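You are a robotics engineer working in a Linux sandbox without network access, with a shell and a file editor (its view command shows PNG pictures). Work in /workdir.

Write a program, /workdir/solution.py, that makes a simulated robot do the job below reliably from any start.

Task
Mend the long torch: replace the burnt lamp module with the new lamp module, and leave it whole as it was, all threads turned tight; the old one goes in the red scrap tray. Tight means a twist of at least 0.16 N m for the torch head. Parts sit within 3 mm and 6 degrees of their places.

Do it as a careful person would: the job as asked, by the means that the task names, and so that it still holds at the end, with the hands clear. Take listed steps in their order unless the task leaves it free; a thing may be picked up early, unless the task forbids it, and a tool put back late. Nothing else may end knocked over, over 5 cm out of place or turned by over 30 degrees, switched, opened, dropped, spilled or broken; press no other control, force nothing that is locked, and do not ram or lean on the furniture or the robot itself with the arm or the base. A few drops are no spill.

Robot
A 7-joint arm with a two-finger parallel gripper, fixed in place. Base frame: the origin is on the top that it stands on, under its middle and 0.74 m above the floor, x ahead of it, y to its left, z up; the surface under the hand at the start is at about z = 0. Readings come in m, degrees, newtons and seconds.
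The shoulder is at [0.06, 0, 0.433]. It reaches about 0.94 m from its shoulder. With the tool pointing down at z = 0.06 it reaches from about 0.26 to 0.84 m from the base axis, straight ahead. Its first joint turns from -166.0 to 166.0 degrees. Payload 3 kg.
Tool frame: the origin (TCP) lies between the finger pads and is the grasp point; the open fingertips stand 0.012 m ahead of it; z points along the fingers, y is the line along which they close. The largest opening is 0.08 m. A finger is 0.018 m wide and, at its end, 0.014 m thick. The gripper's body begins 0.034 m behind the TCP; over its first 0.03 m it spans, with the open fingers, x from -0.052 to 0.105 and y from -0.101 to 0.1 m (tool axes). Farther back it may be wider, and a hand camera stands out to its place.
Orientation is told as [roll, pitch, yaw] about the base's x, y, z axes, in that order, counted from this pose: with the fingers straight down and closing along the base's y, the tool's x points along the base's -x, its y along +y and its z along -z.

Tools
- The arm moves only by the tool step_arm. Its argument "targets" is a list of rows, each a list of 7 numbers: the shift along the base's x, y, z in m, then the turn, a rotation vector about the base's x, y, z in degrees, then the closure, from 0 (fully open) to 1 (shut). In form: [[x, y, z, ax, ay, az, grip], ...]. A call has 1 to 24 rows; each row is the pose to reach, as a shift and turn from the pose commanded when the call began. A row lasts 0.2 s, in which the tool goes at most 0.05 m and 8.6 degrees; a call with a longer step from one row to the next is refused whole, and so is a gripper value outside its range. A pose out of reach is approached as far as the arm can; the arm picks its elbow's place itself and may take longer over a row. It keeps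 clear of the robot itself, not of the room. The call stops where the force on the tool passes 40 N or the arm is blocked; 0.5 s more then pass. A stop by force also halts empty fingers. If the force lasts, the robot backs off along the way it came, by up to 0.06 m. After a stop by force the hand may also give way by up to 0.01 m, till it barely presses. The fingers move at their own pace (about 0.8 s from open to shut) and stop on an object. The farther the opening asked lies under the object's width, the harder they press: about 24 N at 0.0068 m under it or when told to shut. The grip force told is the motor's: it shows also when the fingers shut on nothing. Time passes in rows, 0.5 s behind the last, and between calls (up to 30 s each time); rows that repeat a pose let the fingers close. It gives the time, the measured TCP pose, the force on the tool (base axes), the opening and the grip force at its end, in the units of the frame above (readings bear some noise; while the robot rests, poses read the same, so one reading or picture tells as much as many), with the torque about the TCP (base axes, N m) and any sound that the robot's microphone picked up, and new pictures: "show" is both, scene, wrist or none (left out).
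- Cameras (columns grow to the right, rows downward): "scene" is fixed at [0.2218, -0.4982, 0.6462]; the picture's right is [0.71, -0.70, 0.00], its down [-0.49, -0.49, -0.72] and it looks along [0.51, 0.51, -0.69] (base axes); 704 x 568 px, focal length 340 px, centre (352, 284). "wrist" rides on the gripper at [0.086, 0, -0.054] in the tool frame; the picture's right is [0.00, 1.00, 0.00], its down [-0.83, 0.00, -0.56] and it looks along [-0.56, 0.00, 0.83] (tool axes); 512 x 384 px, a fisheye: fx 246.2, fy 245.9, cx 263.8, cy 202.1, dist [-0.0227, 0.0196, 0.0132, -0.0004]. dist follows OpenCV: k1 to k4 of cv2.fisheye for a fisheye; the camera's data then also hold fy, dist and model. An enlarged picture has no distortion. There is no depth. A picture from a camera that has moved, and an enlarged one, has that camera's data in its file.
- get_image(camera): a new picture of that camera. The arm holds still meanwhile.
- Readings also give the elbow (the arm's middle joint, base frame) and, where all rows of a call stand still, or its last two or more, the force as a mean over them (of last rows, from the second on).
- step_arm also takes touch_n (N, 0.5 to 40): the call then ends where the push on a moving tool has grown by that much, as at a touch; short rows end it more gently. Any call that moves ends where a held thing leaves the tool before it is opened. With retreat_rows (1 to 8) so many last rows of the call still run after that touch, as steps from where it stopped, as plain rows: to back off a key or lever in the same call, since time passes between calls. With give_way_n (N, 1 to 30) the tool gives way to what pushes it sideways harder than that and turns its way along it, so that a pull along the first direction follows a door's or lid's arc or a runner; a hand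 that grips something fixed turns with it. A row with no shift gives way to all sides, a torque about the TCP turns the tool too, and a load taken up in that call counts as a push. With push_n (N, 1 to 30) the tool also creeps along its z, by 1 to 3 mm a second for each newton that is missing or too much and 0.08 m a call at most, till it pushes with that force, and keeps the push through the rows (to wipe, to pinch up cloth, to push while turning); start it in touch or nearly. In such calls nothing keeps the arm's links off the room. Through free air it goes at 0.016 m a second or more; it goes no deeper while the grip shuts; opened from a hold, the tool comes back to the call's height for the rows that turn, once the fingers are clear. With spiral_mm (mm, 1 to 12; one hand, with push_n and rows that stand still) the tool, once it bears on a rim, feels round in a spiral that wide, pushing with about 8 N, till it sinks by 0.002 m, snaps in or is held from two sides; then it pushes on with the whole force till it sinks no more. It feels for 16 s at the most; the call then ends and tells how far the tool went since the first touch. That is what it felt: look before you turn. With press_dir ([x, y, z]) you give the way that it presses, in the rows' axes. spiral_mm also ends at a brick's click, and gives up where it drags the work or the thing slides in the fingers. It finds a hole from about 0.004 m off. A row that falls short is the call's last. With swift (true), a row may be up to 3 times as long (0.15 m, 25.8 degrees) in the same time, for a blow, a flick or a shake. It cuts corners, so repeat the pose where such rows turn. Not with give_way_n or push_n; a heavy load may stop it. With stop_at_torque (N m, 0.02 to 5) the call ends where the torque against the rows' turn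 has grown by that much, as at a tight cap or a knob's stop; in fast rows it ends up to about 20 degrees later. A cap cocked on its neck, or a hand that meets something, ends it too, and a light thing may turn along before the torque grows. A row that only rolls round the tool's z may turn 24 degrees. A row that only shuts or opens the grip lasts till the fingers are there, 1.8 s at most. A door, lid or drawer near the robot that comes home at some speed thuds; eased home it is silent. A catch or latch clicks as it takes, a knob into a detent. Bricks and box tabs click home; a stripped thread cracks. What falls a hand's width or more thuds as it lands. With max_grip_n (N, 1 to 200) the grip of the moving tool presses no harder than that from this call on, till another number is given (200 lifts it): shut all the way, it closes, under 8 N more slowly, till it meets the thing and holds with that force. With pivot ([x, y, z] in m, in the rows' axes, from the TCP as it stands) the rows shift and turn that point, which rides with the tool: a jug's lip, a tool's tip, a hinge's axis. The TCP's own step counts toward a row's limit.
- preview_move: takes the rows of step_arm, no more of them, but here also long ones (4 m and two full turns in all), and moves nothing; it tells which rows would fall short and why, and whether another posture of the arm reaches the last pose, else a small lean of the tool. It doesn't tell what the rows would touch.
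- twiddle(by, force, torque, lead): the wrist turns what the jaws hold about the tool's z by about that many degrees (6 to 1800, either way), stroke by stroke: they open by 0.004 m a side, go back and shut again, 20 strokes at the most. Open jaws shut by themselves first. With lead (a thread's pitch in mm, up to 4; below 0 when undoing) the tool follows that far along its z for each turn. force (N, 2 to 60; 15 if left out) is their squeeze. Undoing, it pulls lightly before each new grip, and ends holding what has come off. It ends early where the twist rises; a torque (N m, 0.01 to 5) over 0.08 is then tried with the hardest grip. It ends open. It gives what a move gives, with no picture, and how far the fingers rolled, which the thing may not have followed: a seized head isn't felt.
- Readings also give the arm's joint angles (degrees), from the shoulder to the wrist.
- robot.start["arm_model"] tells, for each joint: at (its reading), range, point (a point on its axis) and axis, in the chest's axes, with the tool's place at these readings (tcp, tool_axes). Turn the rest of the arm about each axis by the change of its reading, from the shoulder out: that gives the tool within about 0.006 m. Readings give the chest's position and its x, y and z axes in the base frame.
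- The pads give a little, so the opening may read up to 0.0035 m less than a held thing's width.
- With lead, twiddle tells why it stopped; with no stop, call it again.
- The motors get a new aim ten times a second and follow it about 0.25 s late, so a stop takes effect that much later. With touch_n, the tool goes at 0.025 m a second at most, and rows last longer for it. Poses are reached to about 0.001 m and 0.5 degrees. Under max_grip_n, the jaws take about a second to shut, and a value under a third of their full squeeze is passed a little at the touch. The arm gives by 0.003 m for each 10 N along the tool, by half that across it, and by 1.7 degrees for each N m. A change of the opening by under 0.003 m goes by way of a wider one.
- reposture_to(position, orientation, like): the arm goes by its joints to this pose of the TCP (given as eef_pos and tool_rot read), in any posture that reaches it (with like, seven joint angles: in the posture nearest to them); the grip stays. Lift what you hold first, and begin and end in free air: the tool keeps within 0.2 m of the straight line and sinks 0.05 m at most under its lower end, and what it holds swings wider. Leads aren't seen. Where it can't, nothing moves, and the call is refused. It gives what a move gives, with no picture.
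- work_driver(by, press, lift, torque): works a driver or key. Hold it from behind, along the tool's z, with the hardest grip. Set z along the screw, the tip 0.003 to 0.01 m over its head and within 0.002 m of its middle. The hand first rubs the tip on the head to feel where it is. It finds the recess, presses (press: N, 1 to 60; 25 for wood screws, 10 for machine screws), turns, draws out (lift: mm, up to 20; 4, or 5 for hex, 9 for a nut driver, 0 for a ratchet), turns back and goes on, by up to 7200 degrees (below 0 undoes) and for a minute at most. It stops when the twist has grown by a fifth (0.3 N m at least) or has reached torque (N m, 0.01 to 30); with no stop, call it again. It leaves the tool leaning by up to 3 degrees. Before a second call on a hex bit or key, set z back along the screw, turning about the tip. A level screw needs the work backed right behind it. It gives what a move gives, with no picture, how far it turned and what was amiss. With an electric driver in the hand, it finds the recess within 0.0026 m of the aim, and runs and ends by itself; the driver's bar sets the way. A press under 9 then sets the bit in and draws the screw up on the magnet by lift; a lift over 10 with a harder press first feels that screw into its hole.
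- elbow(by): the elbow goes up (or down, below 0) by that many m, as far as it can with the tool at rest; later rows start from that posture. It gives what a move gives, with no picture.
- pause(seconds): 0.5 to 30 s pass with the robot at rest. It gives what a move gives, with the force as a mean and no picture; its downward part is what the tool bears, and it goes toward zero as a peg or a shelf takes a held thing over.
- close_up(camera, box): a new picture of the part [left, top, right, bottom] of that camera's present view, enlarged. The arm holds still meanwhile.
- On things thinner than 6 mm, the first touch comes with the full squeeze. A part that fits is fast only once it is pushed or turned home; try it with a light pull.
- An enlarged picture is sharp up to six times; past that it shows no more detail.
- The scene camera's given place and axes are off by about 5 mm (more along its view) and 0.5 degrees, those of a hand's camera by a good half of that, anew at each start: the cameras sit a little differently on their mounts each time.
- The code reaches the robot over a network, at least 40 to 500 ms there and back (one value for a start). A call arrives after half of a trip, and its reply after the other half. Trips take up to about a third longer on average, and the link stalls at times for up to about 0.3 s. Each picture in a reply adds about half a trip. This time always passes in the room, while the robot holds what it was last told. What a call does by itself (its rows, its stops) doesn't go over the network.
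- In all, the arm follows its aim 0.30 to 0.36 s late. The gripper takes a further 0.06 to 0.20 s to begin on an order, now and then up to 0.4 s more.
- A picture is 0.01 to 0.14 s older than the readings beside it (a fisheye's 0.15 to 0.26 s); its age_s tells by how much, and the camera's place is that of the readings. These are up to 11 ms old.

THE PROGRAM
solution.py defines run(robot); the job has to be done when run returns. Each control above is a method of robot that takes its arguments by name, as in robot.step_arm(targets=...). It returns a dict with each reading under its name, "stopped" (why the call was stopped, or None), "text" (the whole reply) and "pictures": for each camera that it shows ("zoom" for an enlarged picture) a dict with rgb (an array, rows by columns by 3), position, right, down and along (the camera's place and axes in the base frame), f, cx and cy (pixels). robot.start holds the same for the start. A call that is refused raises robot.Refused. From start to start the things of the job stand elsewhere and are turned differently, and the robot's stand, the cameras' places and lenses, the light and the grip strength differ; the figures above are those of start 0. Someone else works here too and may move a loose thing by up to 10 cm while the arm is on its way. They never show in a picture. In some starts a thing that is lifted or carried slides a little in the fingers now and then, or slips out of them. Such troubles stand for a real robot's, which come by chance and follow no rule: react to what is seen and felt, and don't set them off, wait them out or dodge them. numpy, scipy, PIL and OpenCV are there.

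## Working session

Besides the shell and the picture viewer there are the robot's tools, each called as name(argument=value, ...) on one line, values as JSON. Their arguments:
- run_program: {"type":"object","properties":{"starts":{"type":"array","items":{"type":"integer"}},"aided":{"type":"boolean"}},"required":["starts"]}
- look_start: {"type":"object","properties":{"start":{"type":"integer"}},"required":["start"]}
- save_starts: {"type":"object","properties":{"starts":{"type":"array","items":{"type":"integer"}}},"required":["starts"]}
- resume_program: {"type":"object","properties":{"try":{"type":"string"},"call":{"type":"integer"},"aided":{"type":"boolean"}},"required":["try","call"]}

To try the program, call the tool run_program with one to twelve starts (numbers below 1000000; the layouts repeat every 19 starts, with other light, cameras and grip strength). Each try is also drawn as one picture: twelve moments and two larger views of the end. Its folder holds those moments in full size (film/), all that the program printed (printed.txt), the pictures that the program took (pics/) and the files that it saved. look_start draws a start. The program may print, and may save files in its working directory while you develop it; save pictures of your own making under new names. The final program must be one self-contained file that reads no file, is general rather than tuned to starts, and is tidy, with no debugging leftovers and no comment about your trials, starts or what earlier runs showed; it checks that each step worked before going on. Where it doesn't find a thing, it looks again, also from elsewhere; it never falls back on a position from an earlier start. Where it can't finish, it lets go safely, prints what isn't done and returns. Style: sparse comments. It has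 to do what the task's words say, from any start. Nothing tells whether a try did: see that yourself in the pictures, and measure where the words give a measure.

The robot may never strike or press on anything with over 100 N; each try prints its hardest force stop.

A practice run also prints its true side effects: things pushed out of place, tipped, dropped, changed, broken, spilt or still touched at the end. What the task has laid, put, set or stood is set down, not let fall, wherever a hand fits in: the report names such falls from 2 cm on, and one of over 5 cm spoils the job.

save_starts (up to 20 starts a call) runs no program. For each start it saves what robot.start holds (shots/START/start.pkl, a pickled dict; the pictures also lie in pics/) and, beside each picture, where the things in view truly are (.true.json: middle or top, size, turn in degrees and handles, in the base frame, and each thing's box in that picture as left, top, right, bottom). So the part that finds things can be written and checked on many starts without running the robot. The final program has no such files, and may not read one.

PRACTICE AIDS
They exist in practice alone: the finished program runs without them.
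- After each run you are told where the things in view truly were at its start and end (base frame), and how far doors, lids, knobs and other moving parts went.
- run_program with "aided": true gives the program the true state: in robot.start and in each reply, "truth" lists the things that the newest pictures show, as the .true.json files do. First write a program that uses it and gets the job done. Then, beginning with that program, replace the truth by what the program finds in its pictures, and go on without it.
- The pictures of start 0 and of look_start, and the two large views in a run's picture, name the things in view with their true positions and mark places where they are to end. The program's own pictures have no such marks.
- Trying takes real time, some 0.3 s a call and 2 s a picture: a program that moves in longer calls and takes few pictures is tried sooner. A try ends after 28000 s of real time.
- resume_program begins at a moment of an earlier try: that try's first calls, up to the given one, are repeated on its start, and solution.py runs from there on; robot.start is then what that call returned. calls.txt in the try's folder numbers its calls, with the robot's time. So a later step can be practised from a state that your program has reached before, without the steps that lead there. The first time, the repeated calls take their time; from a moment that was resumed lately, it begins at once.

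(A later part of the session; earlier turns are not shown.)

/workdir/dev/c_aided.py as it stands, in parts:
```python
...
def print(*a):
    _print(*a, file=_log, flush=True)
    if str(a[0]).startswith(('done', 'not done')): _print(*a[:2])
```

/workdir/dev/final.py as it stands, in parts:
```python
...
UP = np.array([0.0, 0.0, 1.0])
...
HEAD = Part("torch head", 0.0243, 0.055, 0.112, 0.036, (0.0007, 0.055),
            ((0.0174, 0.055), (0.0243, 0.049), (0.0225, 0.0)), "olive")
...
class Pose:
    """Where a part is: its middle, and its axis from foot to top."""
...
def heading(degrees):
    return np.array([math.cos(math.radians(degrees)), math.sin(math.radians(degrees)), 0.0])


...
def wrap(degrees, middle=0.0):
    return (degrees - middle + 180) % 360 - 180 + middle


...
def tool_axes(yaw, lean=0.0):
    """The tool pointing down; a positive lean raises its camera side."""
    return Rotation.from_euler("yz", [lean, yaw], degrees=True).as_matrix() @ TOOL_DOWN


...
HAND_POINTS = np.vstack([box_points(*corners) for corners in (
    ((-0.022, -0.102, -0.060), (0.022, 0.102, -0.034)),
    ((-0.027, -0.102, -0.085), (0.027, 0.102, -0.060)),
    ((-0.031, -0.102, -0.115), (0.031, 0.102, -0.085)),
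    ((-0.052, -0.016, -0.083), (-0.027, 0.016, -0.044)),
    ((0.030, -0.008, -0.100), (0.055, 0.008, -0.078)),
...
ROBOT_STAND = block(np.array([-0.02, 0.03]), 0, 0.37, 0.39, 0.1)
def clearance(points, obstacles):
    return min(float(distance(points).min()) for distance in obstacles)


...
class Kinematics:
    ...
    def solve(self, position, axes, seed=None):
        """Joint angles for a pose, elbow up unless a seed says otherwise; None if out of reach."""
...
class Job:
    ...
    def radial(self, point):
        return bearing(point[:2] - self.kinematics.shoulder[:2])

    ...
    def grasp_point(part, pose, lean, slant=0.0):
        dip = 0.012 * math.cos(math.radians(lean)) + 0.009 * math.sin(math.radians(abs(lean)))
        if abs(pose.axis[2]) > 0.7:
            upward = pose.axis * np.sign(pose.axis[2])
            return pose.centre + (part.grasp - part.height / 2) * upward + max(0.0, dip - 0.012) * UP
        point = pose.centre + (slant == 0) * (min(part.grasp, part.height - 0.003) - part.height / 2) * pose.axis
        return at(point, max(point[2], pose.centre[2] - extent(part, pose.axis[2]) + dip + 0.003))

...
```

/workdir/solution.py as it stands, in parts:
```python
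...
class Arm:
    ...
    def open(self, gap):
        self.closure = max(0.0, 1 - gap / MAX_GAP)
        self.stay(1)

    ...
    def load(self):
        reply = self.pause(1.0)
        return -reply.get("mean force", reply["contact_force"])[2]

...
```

```bash
cd /workdir; sed -i "s/R={s:r for s,r in R.items() if open(r+'\/calls.txt')/R={s:r for s,r in R.items() if os.path.exists(r+'\/calls.txt') and open(r+'\/calls.txt')/" dev/t_first.py; cat dev/t_tray.py dev/layouts.py; time python3 dev/t_first.py
```

```text
import sys,json,glob,pickle
exec(open('/workdir/dev/final.py').read())
from PIL import Image
START=pickle.load(open('/workdir/shots/0/start.pkl','rb'))
def pic(f):
    d=json.load(open(f[:-4]+'.json')); d['rgb']=np.array(Image.open(f).convert('RGB')); return d
_g=View(START['pictures']['wrist']); _p=np.array(START['eef_pos']); _a=Rotation.from_euler("xyz", START["tool_rot"], degrees=True).as_matrix() @ TOOL_DOWN
MOUNT=np.r_[(_g.origin-_p)@_a, Rotation.from_matrix(_a.T@_g.axes).as_rotvec()]
def view(f):
    d=pic(f); g=View(d); axes=g.axes@Rotation.from_rotvec(MOUNT[3:]).as_matrix().T
    return View(d,(g.origin-axes@MOUNT[:3],axes),MOUNT)
import json,numpy as np,math
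def truth(s):
    th={}
    for c in ['scene','wrist']:
        for t in json.load(open(f'/workdir/shots/{s%19}/pics/000_{c}.true.json'))['things']: th[t['name']]=t
    return th
LF={6:([.433,.475],0),11:([.597,-.08],-46.3),12:([.39,-.295],-92.3),8:([.371,-.237],-92.4),1:([.459,.422],-5),0:([.183,.407],4),3:([.495,.424],-1.4),17:([.33,.35],0)}
def leaflet(s):
    th=truth(s)
    if 'leaflet' in th:
        L=th['leaflet'];a=math.radians(L['yaw']+90);return np.array(L['centre'][:2])-0.0965*np.array([math.cos(a),math.sin(a)]),L['yaw']
    return np.array(LF[s%19][0]),LF[s%19][1]
116 aim [0.01 0.09 9.58] hand [0.03 0.19 0.38]
true [0.   0.39 0.65 0.79 1.34] false [0.14 0.33 0.62 0.78]
(14, 0.3921193368555965, (0.5808422042071808, array([0.21 , 0.245])), np.float64(0.830407433483796), np.float64(0.15354599019220014))
(16, 0.3438069633750019, (0.35049487091809906, array([ 0.476, -0.189])), np.float64(0.10956659876538392), np.float64(0.18208206717887254))
(73, 0.45766511283497097, (0.4366975086992413, array([ 0.504, -0.343])), np.float64(0.43866030160027614), np.float64(0.16321709369826226))
(106, 0.5148221480198938, (0.47206804430677096, array([0.49 , 0.028])), np.float64(0.06054307054627751), np.float64(0.0634833304941572))
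(124, 0, (0.540727410230681, array([ 0.014, -0.175])), np.float64(0.5481110192090307), np.float64(0.2816745697589985))
(127, 0.5233106279664969, (0.7845299154771821, array([ 0.161, -0.203])), np.float64(0.3769073512740314), np.float64(0.16529283908264542))
(2000, 0.6183296714530747, (0.6457708885365033, array([-0.133,  0.532])), np.float64(0.07193986264833034), np.float64(0.09209385960196494))
(2003, 0.6814659197686521, (0.7041111935231018, array([ 0.42 , -0.357])), np.float64(0.118521394097994), np.float64(0.12547526635223571))
(3007, 0.3806134261972314, (0.3566133763809884, array([0.196, 0.105])), np.float64(0.01694414398926329), np.float64(0.3544164298147988))
(3010, 0.574560731340687, (0.45817780633181904, array([ 0.511, -0.245])), np.float64(0.05415910477074003), np.float64(0.16014386584567494))
(3013, 0.4455887677409299, (0.34339570158044547, array([0.553, 0.308])), np.float64(0.10004833228998655), np.float64(0.23040401950901288))
(3015, 0.6557844155338849, (0.6292638125218954, array([-0.028, -0.28 ])), np.float64(0.7822983177414609), np.float64(0.32325301375426196))
(4006, 0.5664020081810683, (0.5404462201476298, array([ 0.392, -0.343])), np.float64(0.10146618384384222), np.float64(0.11169241183484872))
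(4009, 0.21847952369448573, (0.2438832337692205, array([-0.406,  0.665])), np.float64(0.08275634228114924), np.float64(0.37173666735625427))
real	1m8.863s
user	1m20.152s
sys	0m4.090s
```

```bash
cd /workdir; cat runs/027_start4009/calls.txt | cut -c1-400 | head -30; cat runs/027_start4009/printed.txt; sed -n 195,210p runs/027_start4011/calls.txt | cut -c1-300; cat runs/027_start4011/printed.txt; cat dev/z_dev.py; cat dev/build.sh; cat dev/ed.py
```

```text
1 2.7 s step_arm
2 5.0 s step_arm
3 7.2 s step_arm
4 9.4 s step_arm
5 11.6 s step_arm
6 15.9 s step_arm
7 17.5 s step_arm
8 18.7 s step_arm
Stopped, because the arm did not get where it should (None). Not done: taking the torch apart; scrapping the burnt lamp module; putting the torch together with the new lamp module; tightening the torch head.
195 357.7 s get_image
196 363.7 s reposture_to
197 365.1 s step_arm
198 365.2 s close_up
199 366.5 s step_arm
200 369.9 s reposture_to
201 371.3 s step_arm
202 371.5 s close_up
203 372.7 s step_arm
204 376.1 s reposture_to
205 377.5 s step_arm
206 377.7 s close_up
207 407.9 s step_arm
208 409.1 s step_arm
The torch head has slipped out of the fingers; looking for it.
Stopped, because the hand does not fit round the torch head. Not done: putting the torch together with the new lamp module; tightening the torch head.


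# ---- development wrapper
import os, pickle, time, traceback
NAMES = {HEAD: 'torch head', REFLECTOR: 'reflector', OLD_LAMP: 'burnt lamp module', NEW_LAMP: 'lamp module', NECK: 'long torch body', BEZEL: 'torch head'}
_log = open('log.txt', 'w'); _state = dict(true={}, time=0, shots=[], job=None, fresh=[])
def log(*a): print(f"{_state['time']:.0f}s", *a, file=_log, flush=True)
def _mm(v): return (np.asarray(v) * 1000).round(1).tolist()
def _true(part):
    t = _state['true'].get(NAMES[part])
    return 'true ?' if not t else f"true {t['centre']} tilt {t.get('tilt')} yaw {t.get('yaw')}" + ('' if NAMES[part] in _state['fresh'] else ' STALE')
def _pose(p): return None if p is None else f"{_mm(p.centre)} tilt {p.tilt:.0f} dir {bearing(p.axis):.0f}"

class Spy:
    def __init__(self, robot): self._r = robot; self.start = robot.start; self.Refused = robot.Refused; self.learn(robot.start)
    def learn(self, r):
        _state['time'] = r.get('time', _state['time'])
        if r.get('truth') is not None and r.get('pictures'):
            _state['fresh'] = [t['name'] for t in r['truth']]
            for t in r['truth']: _state['true'][t['name']] = t
    def __getattr__(self, name):
        def call(**k):
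            try: r = getattr(self._r, name)(**k)
            except self.Refused as e: log('REFUSED', name, e); raise
            self.learn(r)
            if r.get('stopped') and 'push on' not in r['stopped']: log('   stop:', r['stopped'][:90], r.get('contact_force'))
            if r.get('sound') or 'thud' in r.get('text', '') or 'crack' in r.get('text', ''): log('   sound:', r.get('sound'), r['text'][-120:].replace('\n', ' '))
            return r
        return call

def _wrap(owner, name, after=None, before=None):
    get = owner.get if isinstance(owner, dict) else lambda n: getattr(owner, n)
    f = get(name)
    def g(*a, **k):
        if before: before(*a, **k)
        r = f(*a, **k)
        if after: after(r, *a, **k)
        return r
    owner.__setitem__(name, g) if isinstance(owner, dict) else setattr(owner, name, g)

def _keep(v, eyes, *a):
    tag = [f.name for f in traceback.extract_stack() if f.name not in ('g', '_keep', 'zoom', 'wide', '<lambda>', '<genexpr>', 'look_round')][-1]
    p = dict(v.picture); p['rgb'] = cv2.imencode('.png', p['rgb'], [cv2.IMWRITE_PNG_COMPRESSION, 1])[1]
    _state['shots'].append(dict(tag=tag, picture=p, tool=v.tool, mount=eyes.mount, true=dict(_state['true']), fresh=_state['fresh'], time=_state['time'], args=[np.asarray(x) for x in a]))
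def _n(): return f"#{len(_state['shots']) - 1}"
G = globals()
_wrap(Eyes, 'wide', _keep); _wrap(Eyes, 'zoom', _keep)
_wrap(G, 'fit_nearby', lambda r, part, *a: log('  nearby', _n(), part.name, _pose(r[0]), f'q {r[1]:.2f}', _true(part)))
_wrap(G, 'fit_free', lambda r, part, views, *a: log('    free', _n(), len(views), _pose(r[0]), f'q {r[1]:.2f}'))
_wrap(G, 'end_marks', lambda r, part, views, pose: log(f'    marks {r:.2f}', _pose(pose)))
_wrap(Job, 'inspect', lambda r, j, part, *a: log('  inspected', r, _pose(j.places.get(part)), _true(part)))
_wrap(G, 'fit_bezel', lambda r, *a: log('  bezel', _n(), _pose(r[0]), f'q {r[1]:.2f}'))
_wrap(G, 'fit_held', lambda r, part, view, pose: log('  held', _n(), part.name, 'moved', _mm((r[0].centre - pose.centre) @ view.tool[1]), _pose(r[0]), f'q {r[1]:.2f}', _true(part)))
_wrap(G, 'colour_share', lambda r, part, *a: r > 0.3 or log('  WRONG COLOUR', part.name))
_wrap(G, 'find_tray', lambda r, *a: log('  tray', _n(), r and (_mm(r[0]), f'{r[1]:.0f}'), _state['true'].get('scrap tray', {}).get('top')))
_wrap(G, 'find_leaflet', lambda r, *a: log('  leaflet', _mm(r[0][0]), f'{r[0][1]:.0f} q {r[1]:.2f}'))
_wrap(G, 'find_wall', lambda r, v, torch, a: log('  wall', r and f'{wall_face(*r)(at(torch, 0)):.3f} {r[1]:.0f}'))
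_wrap(G, 'guesses', lambda r, part, *a: log('  guesses', _n(), [_mm(p) for p in r[:3]], _true(part)))
_wrap(Job, 'search', lambda r, j, part, near: log('FOUND', part.name, _pose(j.places[part]), _true(part)), lambda j, part, near: log('SEARCH', part.name, _mm(near)))
_wrap(Job, 'grasp', lambda r, j, part, pose, *a: log('grasp', part.name, f'turn {wrap(r[0].yaw - j.radial(pose.centre), 45):.0f} lean {r[0].lean} slanted {r[0].slanted} gap {r[1]:.3f}'))
_wrap(Job, 'close_on', lambda r, j, part, pose: log('close', part.name, r, j.arm.gap))
_wrap(Job, 'set_down', lambda r, j, way, xy, floor: log('set down', r, _mm(xy), f'lean {way.lean:.0f}'))
_wrap(Job, 'touch', lambda r, j, p, *a, **k: r and log('  touched', _mm(j.arm.position - p)))
_wrap(Job, 'put_on_torch', lambda r, j, below: log('put on', below.name, r))
_wrap(Job, 'calibrate', lambda r, j, *a: log('torch', _mm(j.torch), _true(HEAD)))
_wrap(Arm, 'twist', lambda r, a: log(f'  twist {r:.2f}'))
_wrap(Arm, 'load', lambda r, a: log(f'  load {r:.1f}'))
_wrap(TableMap, 'bare', lambda r, t, xy, radius: r or log('  NOT BARE', _mm(xy)))

FORCE = {}
_travel = Job.travel
def _travel_dropping(job, way, distance=0.0):
    todo = _state['force']
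    if job.held and todo and todo[0][0] is job.held and (todo[0][1] == 'out') == (np.linalg.norm(job.arm.aim[:2] - job.torch) < 0.03):
        _, kind, share, lean = todo.pop(0)
        if lean >= 50:
            arm = job.arm; xy = way.point[:2] if kind == 'out' else _state['from']
            w = job.plan(job.resting(xy, 0.002), job.postures(xy, [lean]), finger_points(arm.gap, 0.02))
            w = w or job.plan(job.resting(xy, 0.015), job.postures(xy, [lean]), finger_points(arm.gap, 0.02))
            if w:
                _travel(job, w, 0.05); job.touch(w.point); log('FORCED TIP', job.held.name, _mm(xy))
                arm.open(arm.gap + 0.02); arm.line(arm.aim + 0.06 * w.back); arm.shut(40)
                raise Dropped
            log('NO TIP'); return _travel(job, way, distance)
        _travel(job, way, distance); arm = job.arm; home = job.torch if np.linalg.norm(way.point[:2] - job.torch) > 0.04 else _state['from']
        arm.line(at(arm.aim, 0.2)); xy = arm.aim[:2] + share * (home - arm.aim[:2])
        arm.line(at(xy, 0.2), tool_axes(way.yaw, lean)); log('FORCED DROP', job.held.name, _mm(xy))
        arm.open(0.08); arm.line(arm.aim, tool_axes(way.yaw)); job.way_out = UP; arm.shut(40)
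        raise Dropped
    _state['from'] = way.point[:2]
    _travel(job, way, distance)
Job.travel = _travel_dropping

ASKEW = {}
_grasp = Job.grasp
def _grasp_askew(job, part, pose, failed=()):
    todo = _state['askew']
    if 60 < pose.tilt < 120 and part in todo and not failed:
        turn, lean = todo[part]; width = 2 * extent(part, 0.7) + 0.0028
        way = job.plan(lambda _, lean: job.grasp_point(part, pose, lean, 0.7), [(bearing(pose.axis) + s * turn + e, l) for l in (lean, 0) for s in (1, -1) for e in (0, 180)], finger_points(width, 0.005), without=part, least=0.001)
        if way: log('ASKEW', part.name, turn, way.lean); return way, min(MAX_GAP, width + 0.005)
    return _grasp(job, part, pose, failed)
Job.grasp = _grasp_askew
_wrap(Job, 'close_on', lambda r, j, part, pose: 60 < pose.tilt < 120 and _state['askew'].pop(part, None) and log('  grip', j.grip and j.grip.axis.round(2)))

_run = run
def run(robot):
    number = int(os.getcwd().split('start')[-1].split('_')[0]); _state['force'] = list(FORCE.get(number, [])); _state['askew'] = dict(ASKEW.get(number, {}))
    try: _run(Spy(robot))
    except Exception: log(traceback.format_exc()); print(traceback.format_exc()[-600:])
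    finally: pickle.dump(_state['shots'], open('shots.pkl', 'wb')); log('cpu', round(time.process_time()))
#!/bin/bash
cd /workdir; cat dev/a_core.py dev/b_view.py dev/b2_find.py dev/d_job.py > dev/final.py
if [ "$1" = dev ]; then cat dev/final.py dev/z_dev.py > solution.py; [ -n "$2" ] && echo "FORCE.update($2)" >> solution.py; else cp dev/final.py solution.py; fi
cd /tmp && python3 -c "exec(open('/workdir/solution.py').read())" && wc -l /workdir/solution.py
def sub(p,a,b):
    s=open(p).read(); assert s.count(a)==1,(p,a,s.count(a)); open(p,'w').write(s.replace(a,b))
def cut(p,a,z,b):
    s=open(p).read(); i=s.index(a); j=s.index(z,i); open(p,'w').write(s[:i]+b+s[j:])
A,B,F,D,Z=['/workdir/dev/'+n+'.py' for n in ('a_core','b_view','b2_find','d_job','z_dev')]
```

```bash
cd /workdir; cat dev/final.py > solution.py; cat >> solution.py <<'EOF'

def run(robot):
    job = Job(robot); arm = job.arm
    print(arm.position, arm.joints)
    pose = Pose(np.array([0.255, -0.022, 0.0243]), heading(36))
    for yaw, lean in [(36,45),(36,30),(36,20),(36,10),(36,0),(216,-25),(216,-18),(216,-10),(216,0),(126,0),(-54,0),(0,30),(0,45),(180,-25)]:
        axes = tool_axes(yaw, lean); p = job.grasp_point(HEAD, pose, lean)
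        for name, back in (('up', UP), ('slant', -axes[:, 2])):
            out = []
            for d in (0.14, 0.06, 0):
                q = job.kinematics.solve(p + d * back, axes)
                turn = Rotation.from_matrix(axes @ arm.aim_axes.T).as_rotvec(degrees=True)
                r = robot.preview_move(targets=[[*map(float, p + d * back - arm.aim), *map(float, turn), 0.0]])
                print(yaw, lean, name, d, None if q is None else q.round().tolist(), r['text'][:260].replace('\n', ' '))
EOF
```

```text
(no output)
```

resume_program(try="027_start4011", call=206)

```text
start 4011: the program crashed; ended at 376 s after 0 calls; force stops 0; side effects: none; picture: runs/029_start4011/film.png
truly, at the start (base frame, m): lamp module middle [0.415, 0.313, 0.012], turned 168.0 degrees; reflector middle [0.284, 0.22, 0.146], turned 0.0 degrees; torch head middle [0.284, 0.22, 0.14], turned 0.0 degrees; burnt lamp module middle [0.284, 0.22, 0.128], turned 0.0 degrees; scrap tray top [0.51, 0.281, 0.004], turned -7.0 degrees; long torch body middle [0.284, 0.22, 0.066], turned 0.0 degrees; red scrap tray middle [0.51, 0.281, 0.011], turned -7.0 degrees; leaflet middle [0.272, 0.462, 0.133], turned -3.0 degrees
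truly, at the end (base frame, m): reflector middle [0.284, 0.221, 0.146], turned 17.0 degrees; torch head middle [0.321, 0.08, 0.025], turned -22.0 degrees; burnt lamp module middle [0.505, 0.28, 0.016], turned -9.0 degrees; scrap tray top [0.51, 0.281, 0.004], turned -7.0 degrees; long torch body middle [0.284, 0.22, 0.066], turned 2.0 degrees; red scrap tray middle [0.51, 0.281, 0.011], turned -7.0 degrees
Traceback (most recent call last):
  File "solution.py", line 1546, in run
    job = Job(robot); arm = job.arm
  File "solution.py", line 896, in __init__
    self.eyes = Eyes(robot, self.arm)
                ~~~~^^^^^^^^^^^^^^^^^
  File "solution.py", line 826, in __init__
    self.lens = robot.start["pictures"]["wrist"]
                ~~~~~~~~~~~~~~~~~~~~~~~^^^^^^^^^
KeyError: 'wrist'
```

run_program(starts=[4011])

```text
start 4011: the program ran to its end; ended at 15 s after 84 calls; force stops 0; side effects: none; picture: runs/030_start4011/film.png
truly, at the start (base frame, m): lamp module middle [0.415, 0.313, 0.012], turned 168.0 degrees; reflector middle [0.284, 0.22, 0.146], turned 0.0 degrees; torch head middle [0.284, 0.22, 0.14], turned 0.0 degrees; burnt lamp module middle [0.284, 0.22, 0.128], turned 0.0 degrees; scrap tray top [0.51, 0.281, 0.004], turned -7.0 degrees; long torch body middle [0.284, 0.22, 0.066], turned 0.0 degrees; red scrap tray middle [0.51, 0.281, 0.011], turned -7.0 degrees; leaflet middle [0.272, 0.462, 0.133], turned -3.0 degrees
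truly, at the end (base frame, m): lamp module middle [0.415, 0.313, 0.012], turned 168.0 degrees; reflector middle [0.284, 0.22, 0.146], turned 0.0 degrees; torch head middle [0.284, 0.22, 0.14], turned 0.0 degrees; burnt lamp module middle [0.284, 0.22, 0.128], turned 0.0 degrees; scrap tray top [0.51, 0.281, 0.004], turned -7.0 degrees; long torch body middle [0.284, 0.22, 0.066], turned 0.0 degrees; red scrap tray middle [0.51, 0.281, 0.011], turned -7.0 degrees; leaflet middle [0.272, 0.462, 0.133], turned -3.0 degrees
6 0 slant 0 None every row is in reach
126 0 up 0.14 None would fall short: row 1 (row 1: joint 4 at its end (1 is at the shoulder); short by 0.103 m and 31.0 degrees; another posture of the arm reaches the last pose)
126 0 up 0.06 None every row is in reach
126 0 up 0 None every row is in reach
126 0 slant 0.14 None would fall short: row 1 (row 1: joint 4 at its end (1 is at the shoulder); short by 0.103 m and 31.0 degrees; another posture of the arm reaches the last pose)
126 0 slant 0.06 None every row is in reach
126 0 slant 0 None every row is in reach
-54 0 up 0.14 None would fall short: row 1 (row 1: joint 4 at its end (1 is at the shoulder); short by 0.102 m and 13.0 degrees; another posture of the arm reaches the last pose)
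-54 0 up 0.06 None every row is in reach
-54 0 up 0 None every row is in reach
-54 0 slant 0.14 None would fall short: row 1 (row 1: joint 4 at its end (1 is at the shoulder); short by 0.102 m and 13.0 degrees; another posture of the arm reaches the last pose)
-54 0 slant 0.06 None every row is in reach
-54 0 slant 0 None every row is in reach
0 30 up 0.14 [-3.0, -1.0, -0.0, 170.0, -3.0, 40.0, -1.0] every row is in reach
0 30 up 0.06 [-3.0, 21.0, -1.0, 165.0, -4.0, 24.0, 0.0] every row is in reach
0 30 up 0 [-2.0, 36.0, -2.0, 159.0, -4.0, 14.0, 0.0] every row is in reach
0 30 slant 0.14 [-2.0, 11.0, -1.0, 157.0, -2.0, 42.0, -1.0] every row is in reach
0 30 slant 0.06 [-3.0, 24.0, -1.0, 160.0, -3.0, 26.0, -0.0] every row is in reach
0 30 slant 0 [-2.0, 36.0, -2.0, 159.0, -4.0, 14.0, 0.0] every row is in reach
0 45 up 0.14 [-3.0, 9.0, -0.0, 160.0, -3.0, 56.0, -1.0] every row is in reach
0 45 up 0.06 [-3.0, 27.0, -1.0, 155.0, -3.0, 43.0, -0.0] every row is in reach
0 45 up 0 [-3.0, 39.0, -1.0, 150.0, -3.0, 36.0, 0.0] every row is in reach
0 45 slant 0.14 [-2.0, 25.0, -0.0, 140.0, -2.0, 59.0, -1.0] every row is in reach
0 45 slant 0.06 [-2.0, 32.0, -1.0, 147.0, -2.0, 46.0, -0.0] every row is in reach
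0 45 slant 0 [-3.0, 39.0, -1.0, 150.0, -3.0, 36.0, 0.0] every row is in reach
180 -25 up 0.14 None every row is in reach
180 -25 up 0.06 [-3.0, 20.0, -2.0, 168.0, -5.0, 16.0, -180.0] every row is in reach
180 -25 up 0 [-2.0, 36.0, -2.0, 162.0, -4.0, 7.0, -180.0] every row is in reach
180 -25 slant 0.14 [-3.0, 6.0, -1.0, 163.0, -2.0, 36.0, -181.0] every row is in reach
180 -25 slant 0.06 [-3.0, 22.0, -1.0, 164.0, -4.0, 19.0, -180.0] every row is in reach
180 -25 slant 0 [-2.0, 36.0, -2.0, 162.0, -4.0, 7.0, -180.0] every row is in reach
```

```bash
cd /workdir; cp dev/final_027.py solution.py; cut -c1-200 runs/030_start4011/printed.txt | head -62; python3 - <<'EOF'
import pickle
s=pickle.load(open('/workdir/shots/4011/start.pkl','rb')); print(s['arm_model']['range'])
EOF
```

```text
[0.4555 0.3025 0.3546] [ 3.57e+01 -2.80e+00  1.70e+00  1.34e+02  1.00e-01  4.88e+01  3.74e+01]
36 45 up 0.14 [11.0, 7.0, -3.0, 163.0, -23.0, 54.0, -6.0] every row is in reach
36 45 up 0.06 [12.0, 26.0, -5.0, 158.0, -28.0, 41.0, -0.0] every row is in reach
36 45 up 0 [14.0, 40.0, -7.0, 151.0, -29.0, 33.0, 2.0] every row is in reach
36 45 slant 0.14 [20.0, 23.0, -3.0, 145.0, -16.0, 56.0, -6.0] every row is in reach
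36 45 slant 0.06 [17.0, 31.0, -5.0, 150.0, -22.0, 43.0, -3.0] every row is in reach
36 45 slant 0 [14.0, 40.0, -7.0, 151.0, -29.0, 33.0, 2.0] every row is in reach
36 30 up 0.14 None every row is in reach
36 30 up 0.06 [11.0, 21.0, -11.0, 166.0, -37.0, 22.0, 2.0] every row is in reach
36 30 up 0 [18.0, 38.0, -15.0, 160.0, -34.0, 11.0, 3.0] every row is in reach
36 30 slant 0.14 [15.0, 9.0, -5.0, 161.0, -19.0, 39.0, -8.0] every row is in reach
36 30 slant 0.06 [14.0, 24.0, -9.0, 162.0, -29.0, 23.0, -1.0] every row is in reach
36 30 slant 0 [18.0, 38.0, -15.0, 160.0, -34.0, 11.0, 3.0] every row is in reach
36 20 up 0.14 None every row is in reach
36 20 up 0.06 [17.0, 22.0, -22.0, 170.0, -46.0, 7.0, 5.0] every row is in reach
36 20 up 0 [23.0, 40.0, -21.0, 165.0, -29.0, -7.0, -2.0] every row is in reach
36 20 slant 0.14 [9.0, 1.0, -4.0, 171.0, -23.0, 27.0, -10.0] every row is in reach
36 20 slant 0.06 [17.0, 23.0, -18.0, 168.0, -37.0, 8.0, 1.0] every row is in reach
36 20 slant 0 [23.0, 40.0, -21.0, 165.0, -29.0, -7.0, -2.0] every row is in reach
36 10 up 0.14 None would fall short: row 1 (row 1: joint 4 at its end (1 is at the shoulder); short by 0.054 m and 5.0 degrees; another posture of the arm reaches the last pose)
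36 10 up 0.06 None every row is in reach
36 10 up 0 [17.0, 44.0, -15.0, 169.0, -14.0, -23.0, -19.0] every row is in reach
36 10 slant 0.14 None every row is in reach
36 10 slant 0.06 None every row is in reach
36 10 slant 0 [17.0, 44.0, -15.0, 169.0, -14.0, -23.0, -19.0] every row is in reach
36 0 up 0.14 None would fall short: row 1 (row 1: joint 4 at its end (1 is at the shoulder); short by 0.102 m and 9.0 degrees; another posture of the arm reaches the last pose)
36 0 up 0.06 None every row is in reach
36 0 up 0 None every row is in reach
36 0 slant 0.14 None would fall short: row 1 (row 1: joint 4 at its end (1 is at the shoulder); short by 0.102 m and 9.0 degrees; another posture of the arm reaches the last pose)
36 0 slant 0.06 None every row is in reach
36 0 slant 0 None every row is in reach
216 -25 up 0.14 None every row is in reach
216 -25 up 0.06 [13.0, 21.0, -15.0, 168.0, -41.0, 15.0, -176.0] every row is in reach
216 -25 up 0 [21.0, 39.0, -19.0, 162.0, -34.0, 3.0, -178.0] every row is in reach
216 -25 slant 0.14 [12.0, 5.0, -5.0, 166.0, -21.0, 33.0, -189.0] every row is in reach
216 -25 slant 0.06 [15.0, 23.0, -12.0, 165.0, -33.0, 16.0, -180.0] every row is in reach
216 -25 slant 0 [21.0, 39.0, -19.0, 162.0, -34.0, 3.0, -178.0] every row is in reach
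216 -18 up 0.14 None every row is in reach
216 -18 up 0.06 [20.0, 23.0, -26.0, 171.0, -46.0, 3.0, -175.0] every row is in reach
216 -18 up 0 [23.0, 41.0, -21.0, 166.0, -26.0, -10.0, -185.0] every row is in reach
216 -18 slant 0.14 None every row is in reach
216 -18 slant 0.06 [19.0, 23.0, -21.0, 169.0, -38.0, 5.0, -179.0] every row is in reach
216 -18 slant 0 [23.0, 41.0, -21.0, 166.0, -26.0, -10.0, -185.0] every row is in reach
216 -10 up 0.14 None would fall short: row 1 (row 1: joint 4 at its end (1 is at the shoulder); short by 0.058 m and 19.0 degrees; another posture of the arm reaches the last pose)
216 -10 up 0.06 None every row is in reach
216 -10 up 0 [17.0, 44.0, -15.0, 169.0, -14.0, -23.0, -199.0] every row is in reach
216 -10 slant 0.14 None every row is in reach
216 -10 slant 0.06 None every row is in reach
216 -10 slant 0 [17.0, 44.0, -15.0, 169.0, -14.0, -23.0, -199.0] every row is in reach
216 0 up 0.14 None would fall short: row 1 (row 1: joint 4 at its end (1 is at the shoulder); short by 0.103 m and 35.0 degrees; another posture of the arm reaches the last pose)
216 0 up 0.06 None every row is in reach
216 0 up 0 None every row is in reach
216 0 slant 0.14 None would fall short: row 1 (row 1: joint 4 at its end (1 is at the shoulder); short by 0.103 m and 35.0 degrees; another posture of the arm reaches the last pose)
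216 0 slant 0.06 None every row is in reach
216 0 slant 0 None every row is in reach
126 0 up 0.14 None would fall short: row 1 (row 1: joint 4 at its end (1 is at the shoulder); short by 0.103 m and 31.0 degrees; another posture of the arm reaches the last pose)
126 0 up 0.06 None every row is in reach
126 0 up 0 None every row is in reach
126 0 slant 0.14 None would fall short: row 1 (row 1: joint 4 at its end (1 is at the shoulder); short by 0.103 m and 31.0 degrees; another posture of the arm reaches the last pose)
126 0 slant 0.06 None every row is in reach
126 0 slant 0 None every row is in reach
-54 0 up 0.14 None would fall short: row 1 (row 1: joint 4 at its end (1 is at the shoulder); short by 0.102 m and 13.0 degrees; another posture of the arm reaches the last pose)
[[-164.0, 164.0], [-99.0, 99.0], [-164.0, 164.0], [6.0, 174.0], [-164.0, 164.0], [-33.0, 179.0], [-209.0, 119.0]]
```

```bash
cd /workdir; cat dev/final.py > solution.py; cat >> solution.py <<'EOF'

def run(robot):
    job = Job(robot); arm = job.arm; K = job.kinematics
    rng = np.random.default_rng(0); n = 0; out = []
    while n < 260:
        p = np.r_[K.shoulder[:2] + rng.uniform(0.14, 0.3) * heading(rng.uniform(-60, 60))[:2], rng.uniform(0.02, 0.22)]
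        yaw, lean = job.radial(p) + rng.uniform(-105, 200), rng.uniform(-25, 45)
        axes = tool_axes(yaw, lean)
        hand = p + HAND_POINTS @ axes.T
        fb = np.linalg.norm((hand - K.shoulder)[..., :2], axis=-1).min()
        q = K.solve(p, axes)
        if q is None or not 0.08 < fb < 0.19 or clearance(hand, [ROBOT_STAND]) < 0.002: continue
        n += 1
        turn = Rotation.from_matrix(axes @ arm.aim_axes.T).as_rotvec(degrees=True)
        r = robot.preview_move(targets=[[*map(float, p - arm.aim), *map(float, turn), 0.0]])
        out.append((round(fb, 3), p.round(2).tolist(), round(wrap(yaw - job.radial(p))), round(lean), q.round().tolist(), r['text'][:200].replace('\n', ' ')))
    with open('out.txt', 'w') as f:
        for o in sorted(out): print(*o, file=f)
EOF
```

```text
(no output)
```

run_program(starts=[4011], aided=true)

```text
start 4011: the program ran to its end; ended at 54 s after 260 calls; force stops 0; side effects: none; picture: runs/031_start4011/film.png
truly, at the start (base frame, m): lamp module middle [0.415, 0.313, 0.012], turned 168.0 degrees; reflector middle [0.284, 0.22, 0.146], turned 0.0 degrees; torch head middle [0.284, 0.22, 0.14], turned 0.0 degrees; burnt lamp module middle [0.284, 0.22, 0.128], turned 0.0 degrees; scrap tray top [0.51, 0.281, 0.004], turned -7.0 degrees; long torch body middle [0.284, 0.22, 0.066], turned 0.0 degrees; red scrap tray middle [0.51, 0.281, 0.011], turned -7.0 degrees; leaflet middle [0.272, 0.462, 0.133], turned -3.0 degrees
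truly, at the end (base frame, m): lamp module middle [0.415, 0.313, 0.012], turned 168.0 degrees; reflector middle [0.284, 0.22, 0.146], turned 0.0 degrees; torch head middle [0.284, 0.22, 0.14], turned 0.0 degrees; burnt lamp module middle [0.284, 0.22, 0.128], turned 0.0 degrees; scrap tray top [0.51, 0.281, 0.004], turned -7.0 degrees; long torch body middle [0.284, 0.22, 0.066], turned 0.0 degrees; red scrap tray middle [0.51, 0.281, 0.011], turned -7.0 degrees; leaflet middle [0.272, 0.462, 0.133], turned -3.0 degrees
```

```bash
cd /workdir; cp dev/final_027.py solution.py; grep -c "every row" runs/031_start4011/out.txt; grep -v "every row" runs/031_start4011/out.txt | cut -c1-230 | head -70; head -12 runs/031_start4011/out.txt | cut -c1-200
```

```text
229
0.088 [0.16, 0.15, 0.11] 63 10 [74.0, 19.0, -27.0, 167.0, -116.0, 1.0, 44.0] would fall short: row 1 (row 1: the arm would meet the robot's body; short by 0.014 m and 4.0 degrees; no clear posture reaches the last pose from here; 
0.09 [0.16, -0.17, 0.12] 80 -18 [-82.0, 13.0, 24.0, 170.0, 112.0, 14.0, -191.0] would fall short: row 1 (row 1: the arm would meet the robot's body; short by 0.361 m and 17.0 degrees; no clear posture reaches the last pose from he
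0.093 [0.19, 0.06, 0.1] 24 42 [33.0, 19.0, -2.0, 169.0, -18.0, 35.0, 2.0] would fall short: row 1 (row 1: the arm would meet the robot's body; short by 0.011 m and 2.0 degrees; no clear posture reaches the last pose from here; it 
0.095 [0.25, -0.08, 0.13] 110 20 [-5.0, 7.0, -21.0, 172.0, -110.0, 17.0, -2.0] would fall short: row 1 (row 1: joint 4 at its end (1 is at the shoulder); short by 0.101 m and 18.0 degrees; another posture of the arm reaches the la
0.095 [0.26, 0.03, 0.12] 86 -20 [-12.0, 10.0, 22.0, 172.0, 102.0, 16.0, -186.0] would fall short: row 1 (row 1: the arm would meet the robot's body; short by 0.013 m and 3.0 degrees; no clear posture reaches the last pose from her
0.096 [0.16, -0.13, 0.1] 13 35 [-47.0, 18.0, -2.0, 170.0, -12.0, 27.0, 1.0] would fall short: row 1 (row 1: the arm would meet the robot's body; short by 0.038 m and 3.0 degrees; another posture of the arm reaches the last pose)
0.096 [0.19, 0.15, 0.12] -87 36 [21.0, 12.0, 12.0, 171.0, 74.0, 33.0, -3.0] would fall short: row 1 (row 1: the arm would meet the robot's body; short by 0.006 m and 1.0 degrees; no clear posture reaches the last pose from here; i
0.097 [0.21, -0.18, 0.1] 128 34 [-7.0, 19.0, -27.0, 167.0, -124.0, 28.0, 15.0] would fall short: row 1 (row 1: joint 4 at its end (1 is at the shoulder); short by 0.136 m and 19.0 degrees; another posture of the arm reaches the la
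0.108 [0.17, -0.12, 0.11] -23 38 [-57.0, 16.0, 3.0, 168.0, 18.0, 34.0, -1.0] would fall short: row 1 (row 1: the arm would meet the robot's body; short by 0.03 m and 4.0 degrees; no clear posture reaches the last pose from here; i
0.114 [0.26, -0.13, 0.13] 130 25 [-2.0, 10.0, -29.0, 168.0, -127.0, 19.0, -1.0] would fall short: row 1 (row 1: joint 4 at its end (1 is at the shoulder); short by 0.104 m and 20.0 degrees; another posture of the arm reaches the l
0.119 [0.21, -0.15, 0.1] 115 -13 [-84.0, 24.0, 45.0, 169.0, 79.0, -4.0, -191.0] would fall short: row 1 (row 1: joint 4 at its end (1 is at the shoulder); short by 0.262 m and 33.0 degrees; another posture of the arm reaches the l
0.121 [0.22, -0.17, 0.14] 126 13 [-30.0, 10.0, -26.0, 166.0, -124.0, 6.0, -11.0] would fall short: row 1 (row 1: joint 2, 4 at its end (1 is at the shoulder); short by 0.204 m and 29.0 degrees; another posture of the arm reaches t
0.126 [0.25, -0.13, 0.14] 91 -17 [-48.0, 6.0, 19.0, 172.0, 85.0, 15.0, -170.0] would fall short: row 1 (row 1: joint 4 at its end (1 is at the shoulder); short by 0.228 m and 25.0 degrees; another posture of the arm reaches the la
0.128 [0.23, -0.16, 0.09] -78 13 [-95.0, 34.0, 47.0, 171.0, 49.0, -16.0, 22.0] would fall short: row 1 (row 1: joint 4 at its end (1 is at the shoulder); short by 0.229 m and 49.0 degrees; another posture of the arm reaches the la
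0.131 [0.27, -0.13, 0.16] 38 -23 [-49.0, -0.0, 22.0, 171.0, 128.0, 16.0, -160.0] would fall short: row 1 (row 1: joint 4 at its end (1 is at the shoulder); short by 0.228 m and 11.0 degrees; another posture of the arm reaches the 
0.134 [0.26, -0.16, 0.2] 169 29 [-36.0, -10.0, -7.0, 172.0, -158.0, 11.0, -16.0] would fall short: row 1 (row 1: the arm would meet the robot's body; short by 0.197 m and 50.0 degrees; another posture of the arm reaches the last p
0.138 [0.16, 0.17, 0.08] -49 37 [39.0, 23.0, 10.0, 164.0, 40.0, 29.0, -2.0] would fall short: row 1 (row 1: the arm would meet the robot's body; short by 0.018 m and 2.0 degrees; no clear posture reaches the last pose from here)
0.139 [0.19, -0.15, 0.09] -48 27 [-68.0, 20.0, 15.0, 168.0, 47.0, 18.0, -4.0] would fall short: row 1 (row 1: joint 4 at its end (1 is at the shoulder); short by 0.231 m and 39.0 degrees; no clear posture reaches the last pose fro
0.143 [0.19, -0.19, 0.06] 32 12 [-38.0, 30.0, -18.0, 169.0, -22.0, -8.0, -8.0] would fall short: row 1 (row 1: joint 4 at its end (1 is at the shoulder); short by 0.233 m and 10.0 degrees; another posture of the arm reaches the la
0.155 [0.18, 0.18, 0.11] 43 24 [70.0, 13.0, -11.0, 169.0, -40.0, 21.0, -2.0] would fall short: row 1 (row 1: the arm would meet the robot's body; short by 0.011 m and 3.0 degrees; no clear posture reaches the last pose from here; 
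0.158 [0.26, -0.2, 0.12] 62 -17 [-119.0, 47.0, 68.0, 167.0, 64.0, -29.0, -140.0] would fall short: row 1 (row 1: joint 4 at its end (1 is at the shoulder); short by 0.255 m and 11.0 degrees; another posture of the arm reaches the 
0.164 [0.28, -0.2, 0.21] 166 33 [-35.0, -10.0, -13.0, 169.0, -150.0, 12.0, -24.0] would fall short: row 1 (row 1: the arm would meet the robot's body; short by 0.192 m and 44.0 degrees; another posture of the arm reaches the last 
0.168 [0.2, -0.23, 0.19] -95 26 [-72.0, -8.0, 7.0, 172.0, 62.0, 31.0, 32.0] would fall short: row 1 (row 1: the arm would meet the robot's body; short by 0.35 m and 88.0 degrees; another posture of the arm reaches the last pose)
0.168 [0.27, -0.2, 0.19] 19 -12 [7.0, -3.0, -33.0, 171.0, 87.0, -1.0, -88.0] would fall short: row 1 (row 1: joint 4 at its end (1 is at the shoulder); short by 0.208 m and 10.0 degrees; another posture of the arm reaches the last
0.168 [0.27, -0.15, 0.19] 154 16 [-61.0, -6.0, 10.0, 172.0, -111.0, 2.0, -58.0] would fall short: row 1 (row 1: joint 4 at its end (1 is at the shoulder); short by 0.155 m and 36.0 degrees; another posture of the arm reaches the l
0.174 [0.17, -0.19, 0.06] -178 -9 [-58.0, 29.0, -1.0, 172.0, -1.0, -13.0, -181.0] would fall short: row 1 (row 1: joint 4 at its end (1 is at the shoulder); short by 0.315 m and 61.0 degrees; another posture of the arm reaches the
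0.176 [0.2, -0.23, 0.16] 17 10 [-57.0, -0.0, -2.0, 171.0, -9.0, 19.0, -8.0] would fall short: row 1 (row 1: joint 2, 4 at its end (1 is at the shoulder); short by 0.216 m and 15.0 degrees; another posture of the arm reaches the la
0.178 [0.23, -0.23, 0.13] -86 33 [-80.0, 12.0, 17.0, 162.0, 65.0, 31.0, 13.0] would fall short: row 1 (row 1: joint 4 at its end (1 is at the shoulder); short by 0.298 m and 69.0 degrees; another posture of the arm reaches the las
0.178 [0.23, -0.21, 0.08] -38 -8 [-27.0, 31.0, -21.0, 172.0, -11.0, -27.0, 55.0] would fall short: row 1 (row 1: joint 4 at its end (1 is at the shoulder); short by 0.24 m and 35.0 degrees; another posture of the arm reaches the l
0.182 [0.17, 0.19, 0.12] -166 -21 [63.0, 10.0, -4.0, 171.0, -13.0, 19.0, -181.0] would fall short: row 1 (row 1: the arm would meet the robot's body; short by 0.025 m and 7.0 degrees; another posture of the arm reaches the last po
0.187 [0.24, -0.23, 0.18] 40 -16 [-60.0, 1.0, 20.0, 166.0, 101.0, 7.0, -129.0] would fall short: row 1 (row 1: joint 4 at its end (1 is at the shoulder); short by 0.285 m and 9.0 degrees; another posture of the arm reaches the las
0.088 [0.16, 0.15, 0.11] 63 10 [74.0, 19.0, -27.0, 167.0, -116.0, 1.0, 44.0] would fall short: row 1 (row 1: the arm would meet the robot's body; short by 0.014 m and 4.0 degrees; no clear posture rea
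0.09 [0.16, -0.17, 0.12] 80 -18 [-82.0, 13.0, 24.0, 170.0, 112.0, 14.0, -191.0] would fall short: row 1 (row 1: the arm would meet the robot's body; short by 0.361 m and 17.0 degrees; no clear posture
0.09 [0.21, 0.12, 0.13] 45 -12 [32.0, 8.0, 12.0, 170.0, 141.0, 9.0, -178.0] every row is in reach
0.093 [0.19, 0.06, 0.1] 24 42 [33.0, 19.0, -2.0, 169.0, -18.0, 35.0, 2.0] would fall short: row 1 (row 1: the arm would meet the robot's body; short by 0.011 m and 2.0 degrees; no clear posture reache
0.095 [0.22, 0.05, 0.1] 58 28 [39.0, 18.0, -17.0, 172.0, -65.0, 19.0, 12.0] every row is in reach
0.095 [0.25, -0.08, 0.13] 110 20 [-5.0, 7.0, -21.0, 172.0, -110.0, 17.0, -2.0] would fall short: row 1 (row 1: joint 4 at its end (1 is at the shoulder); short by 0.101 m and 18.0 degrees; another pos
0.095 [0.26, 0.03, 0.12] 86 -20 [-12.0, 10.0, 22.0, 172.0, 102.0, 16.0, -186.0] would fall short: row 1 (row 1: the arm would meet the robot's body; short by 0.013 m and 3.0 degrees; no clear posture 
0.096 [0.16, -0.13, 0.1] 13 35 [-47.0, 18.0, -2.0, 170.0, -12.0, 27.0, 1.0] would fall short: row 1 (row 1: the arm would meet the robot's body; short by 0.038 m and 3.0 degrees; another posture of th
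0.096 [0.19, 0.15, 0.12] -87 36 [21.0, 12.0, 12.0, 171.0, 74.0, 33.0, -3.0] would fall short: row 1 (row 1: the arm would meet the robot's body; short by 0.006 m and 1.0 degrees; no clear posture reac
0.096 [0.25, -0.02, 0.05] 19 15 [7.0, 34.0, -12.0, 172.0, -15.0, -11.0, -1.0] every row is in reach
0.097 [0.21, -0.18, 0.1] 128 34 [-7.0, 19.0, -27.0, 167.0, -124.0, 28.0, 15.0] would fall short: row 1 (row 1: joint 4 at its end (1 is at the shoulder); short by 0.136 m and 19.0 degrees; another pos
0.101 [0.21, 0.13, 0.1] 111 -17 [9.0, 23.0, 36.0, 167.0, 91.0, 3.0, -201.0] every row is in reach
```

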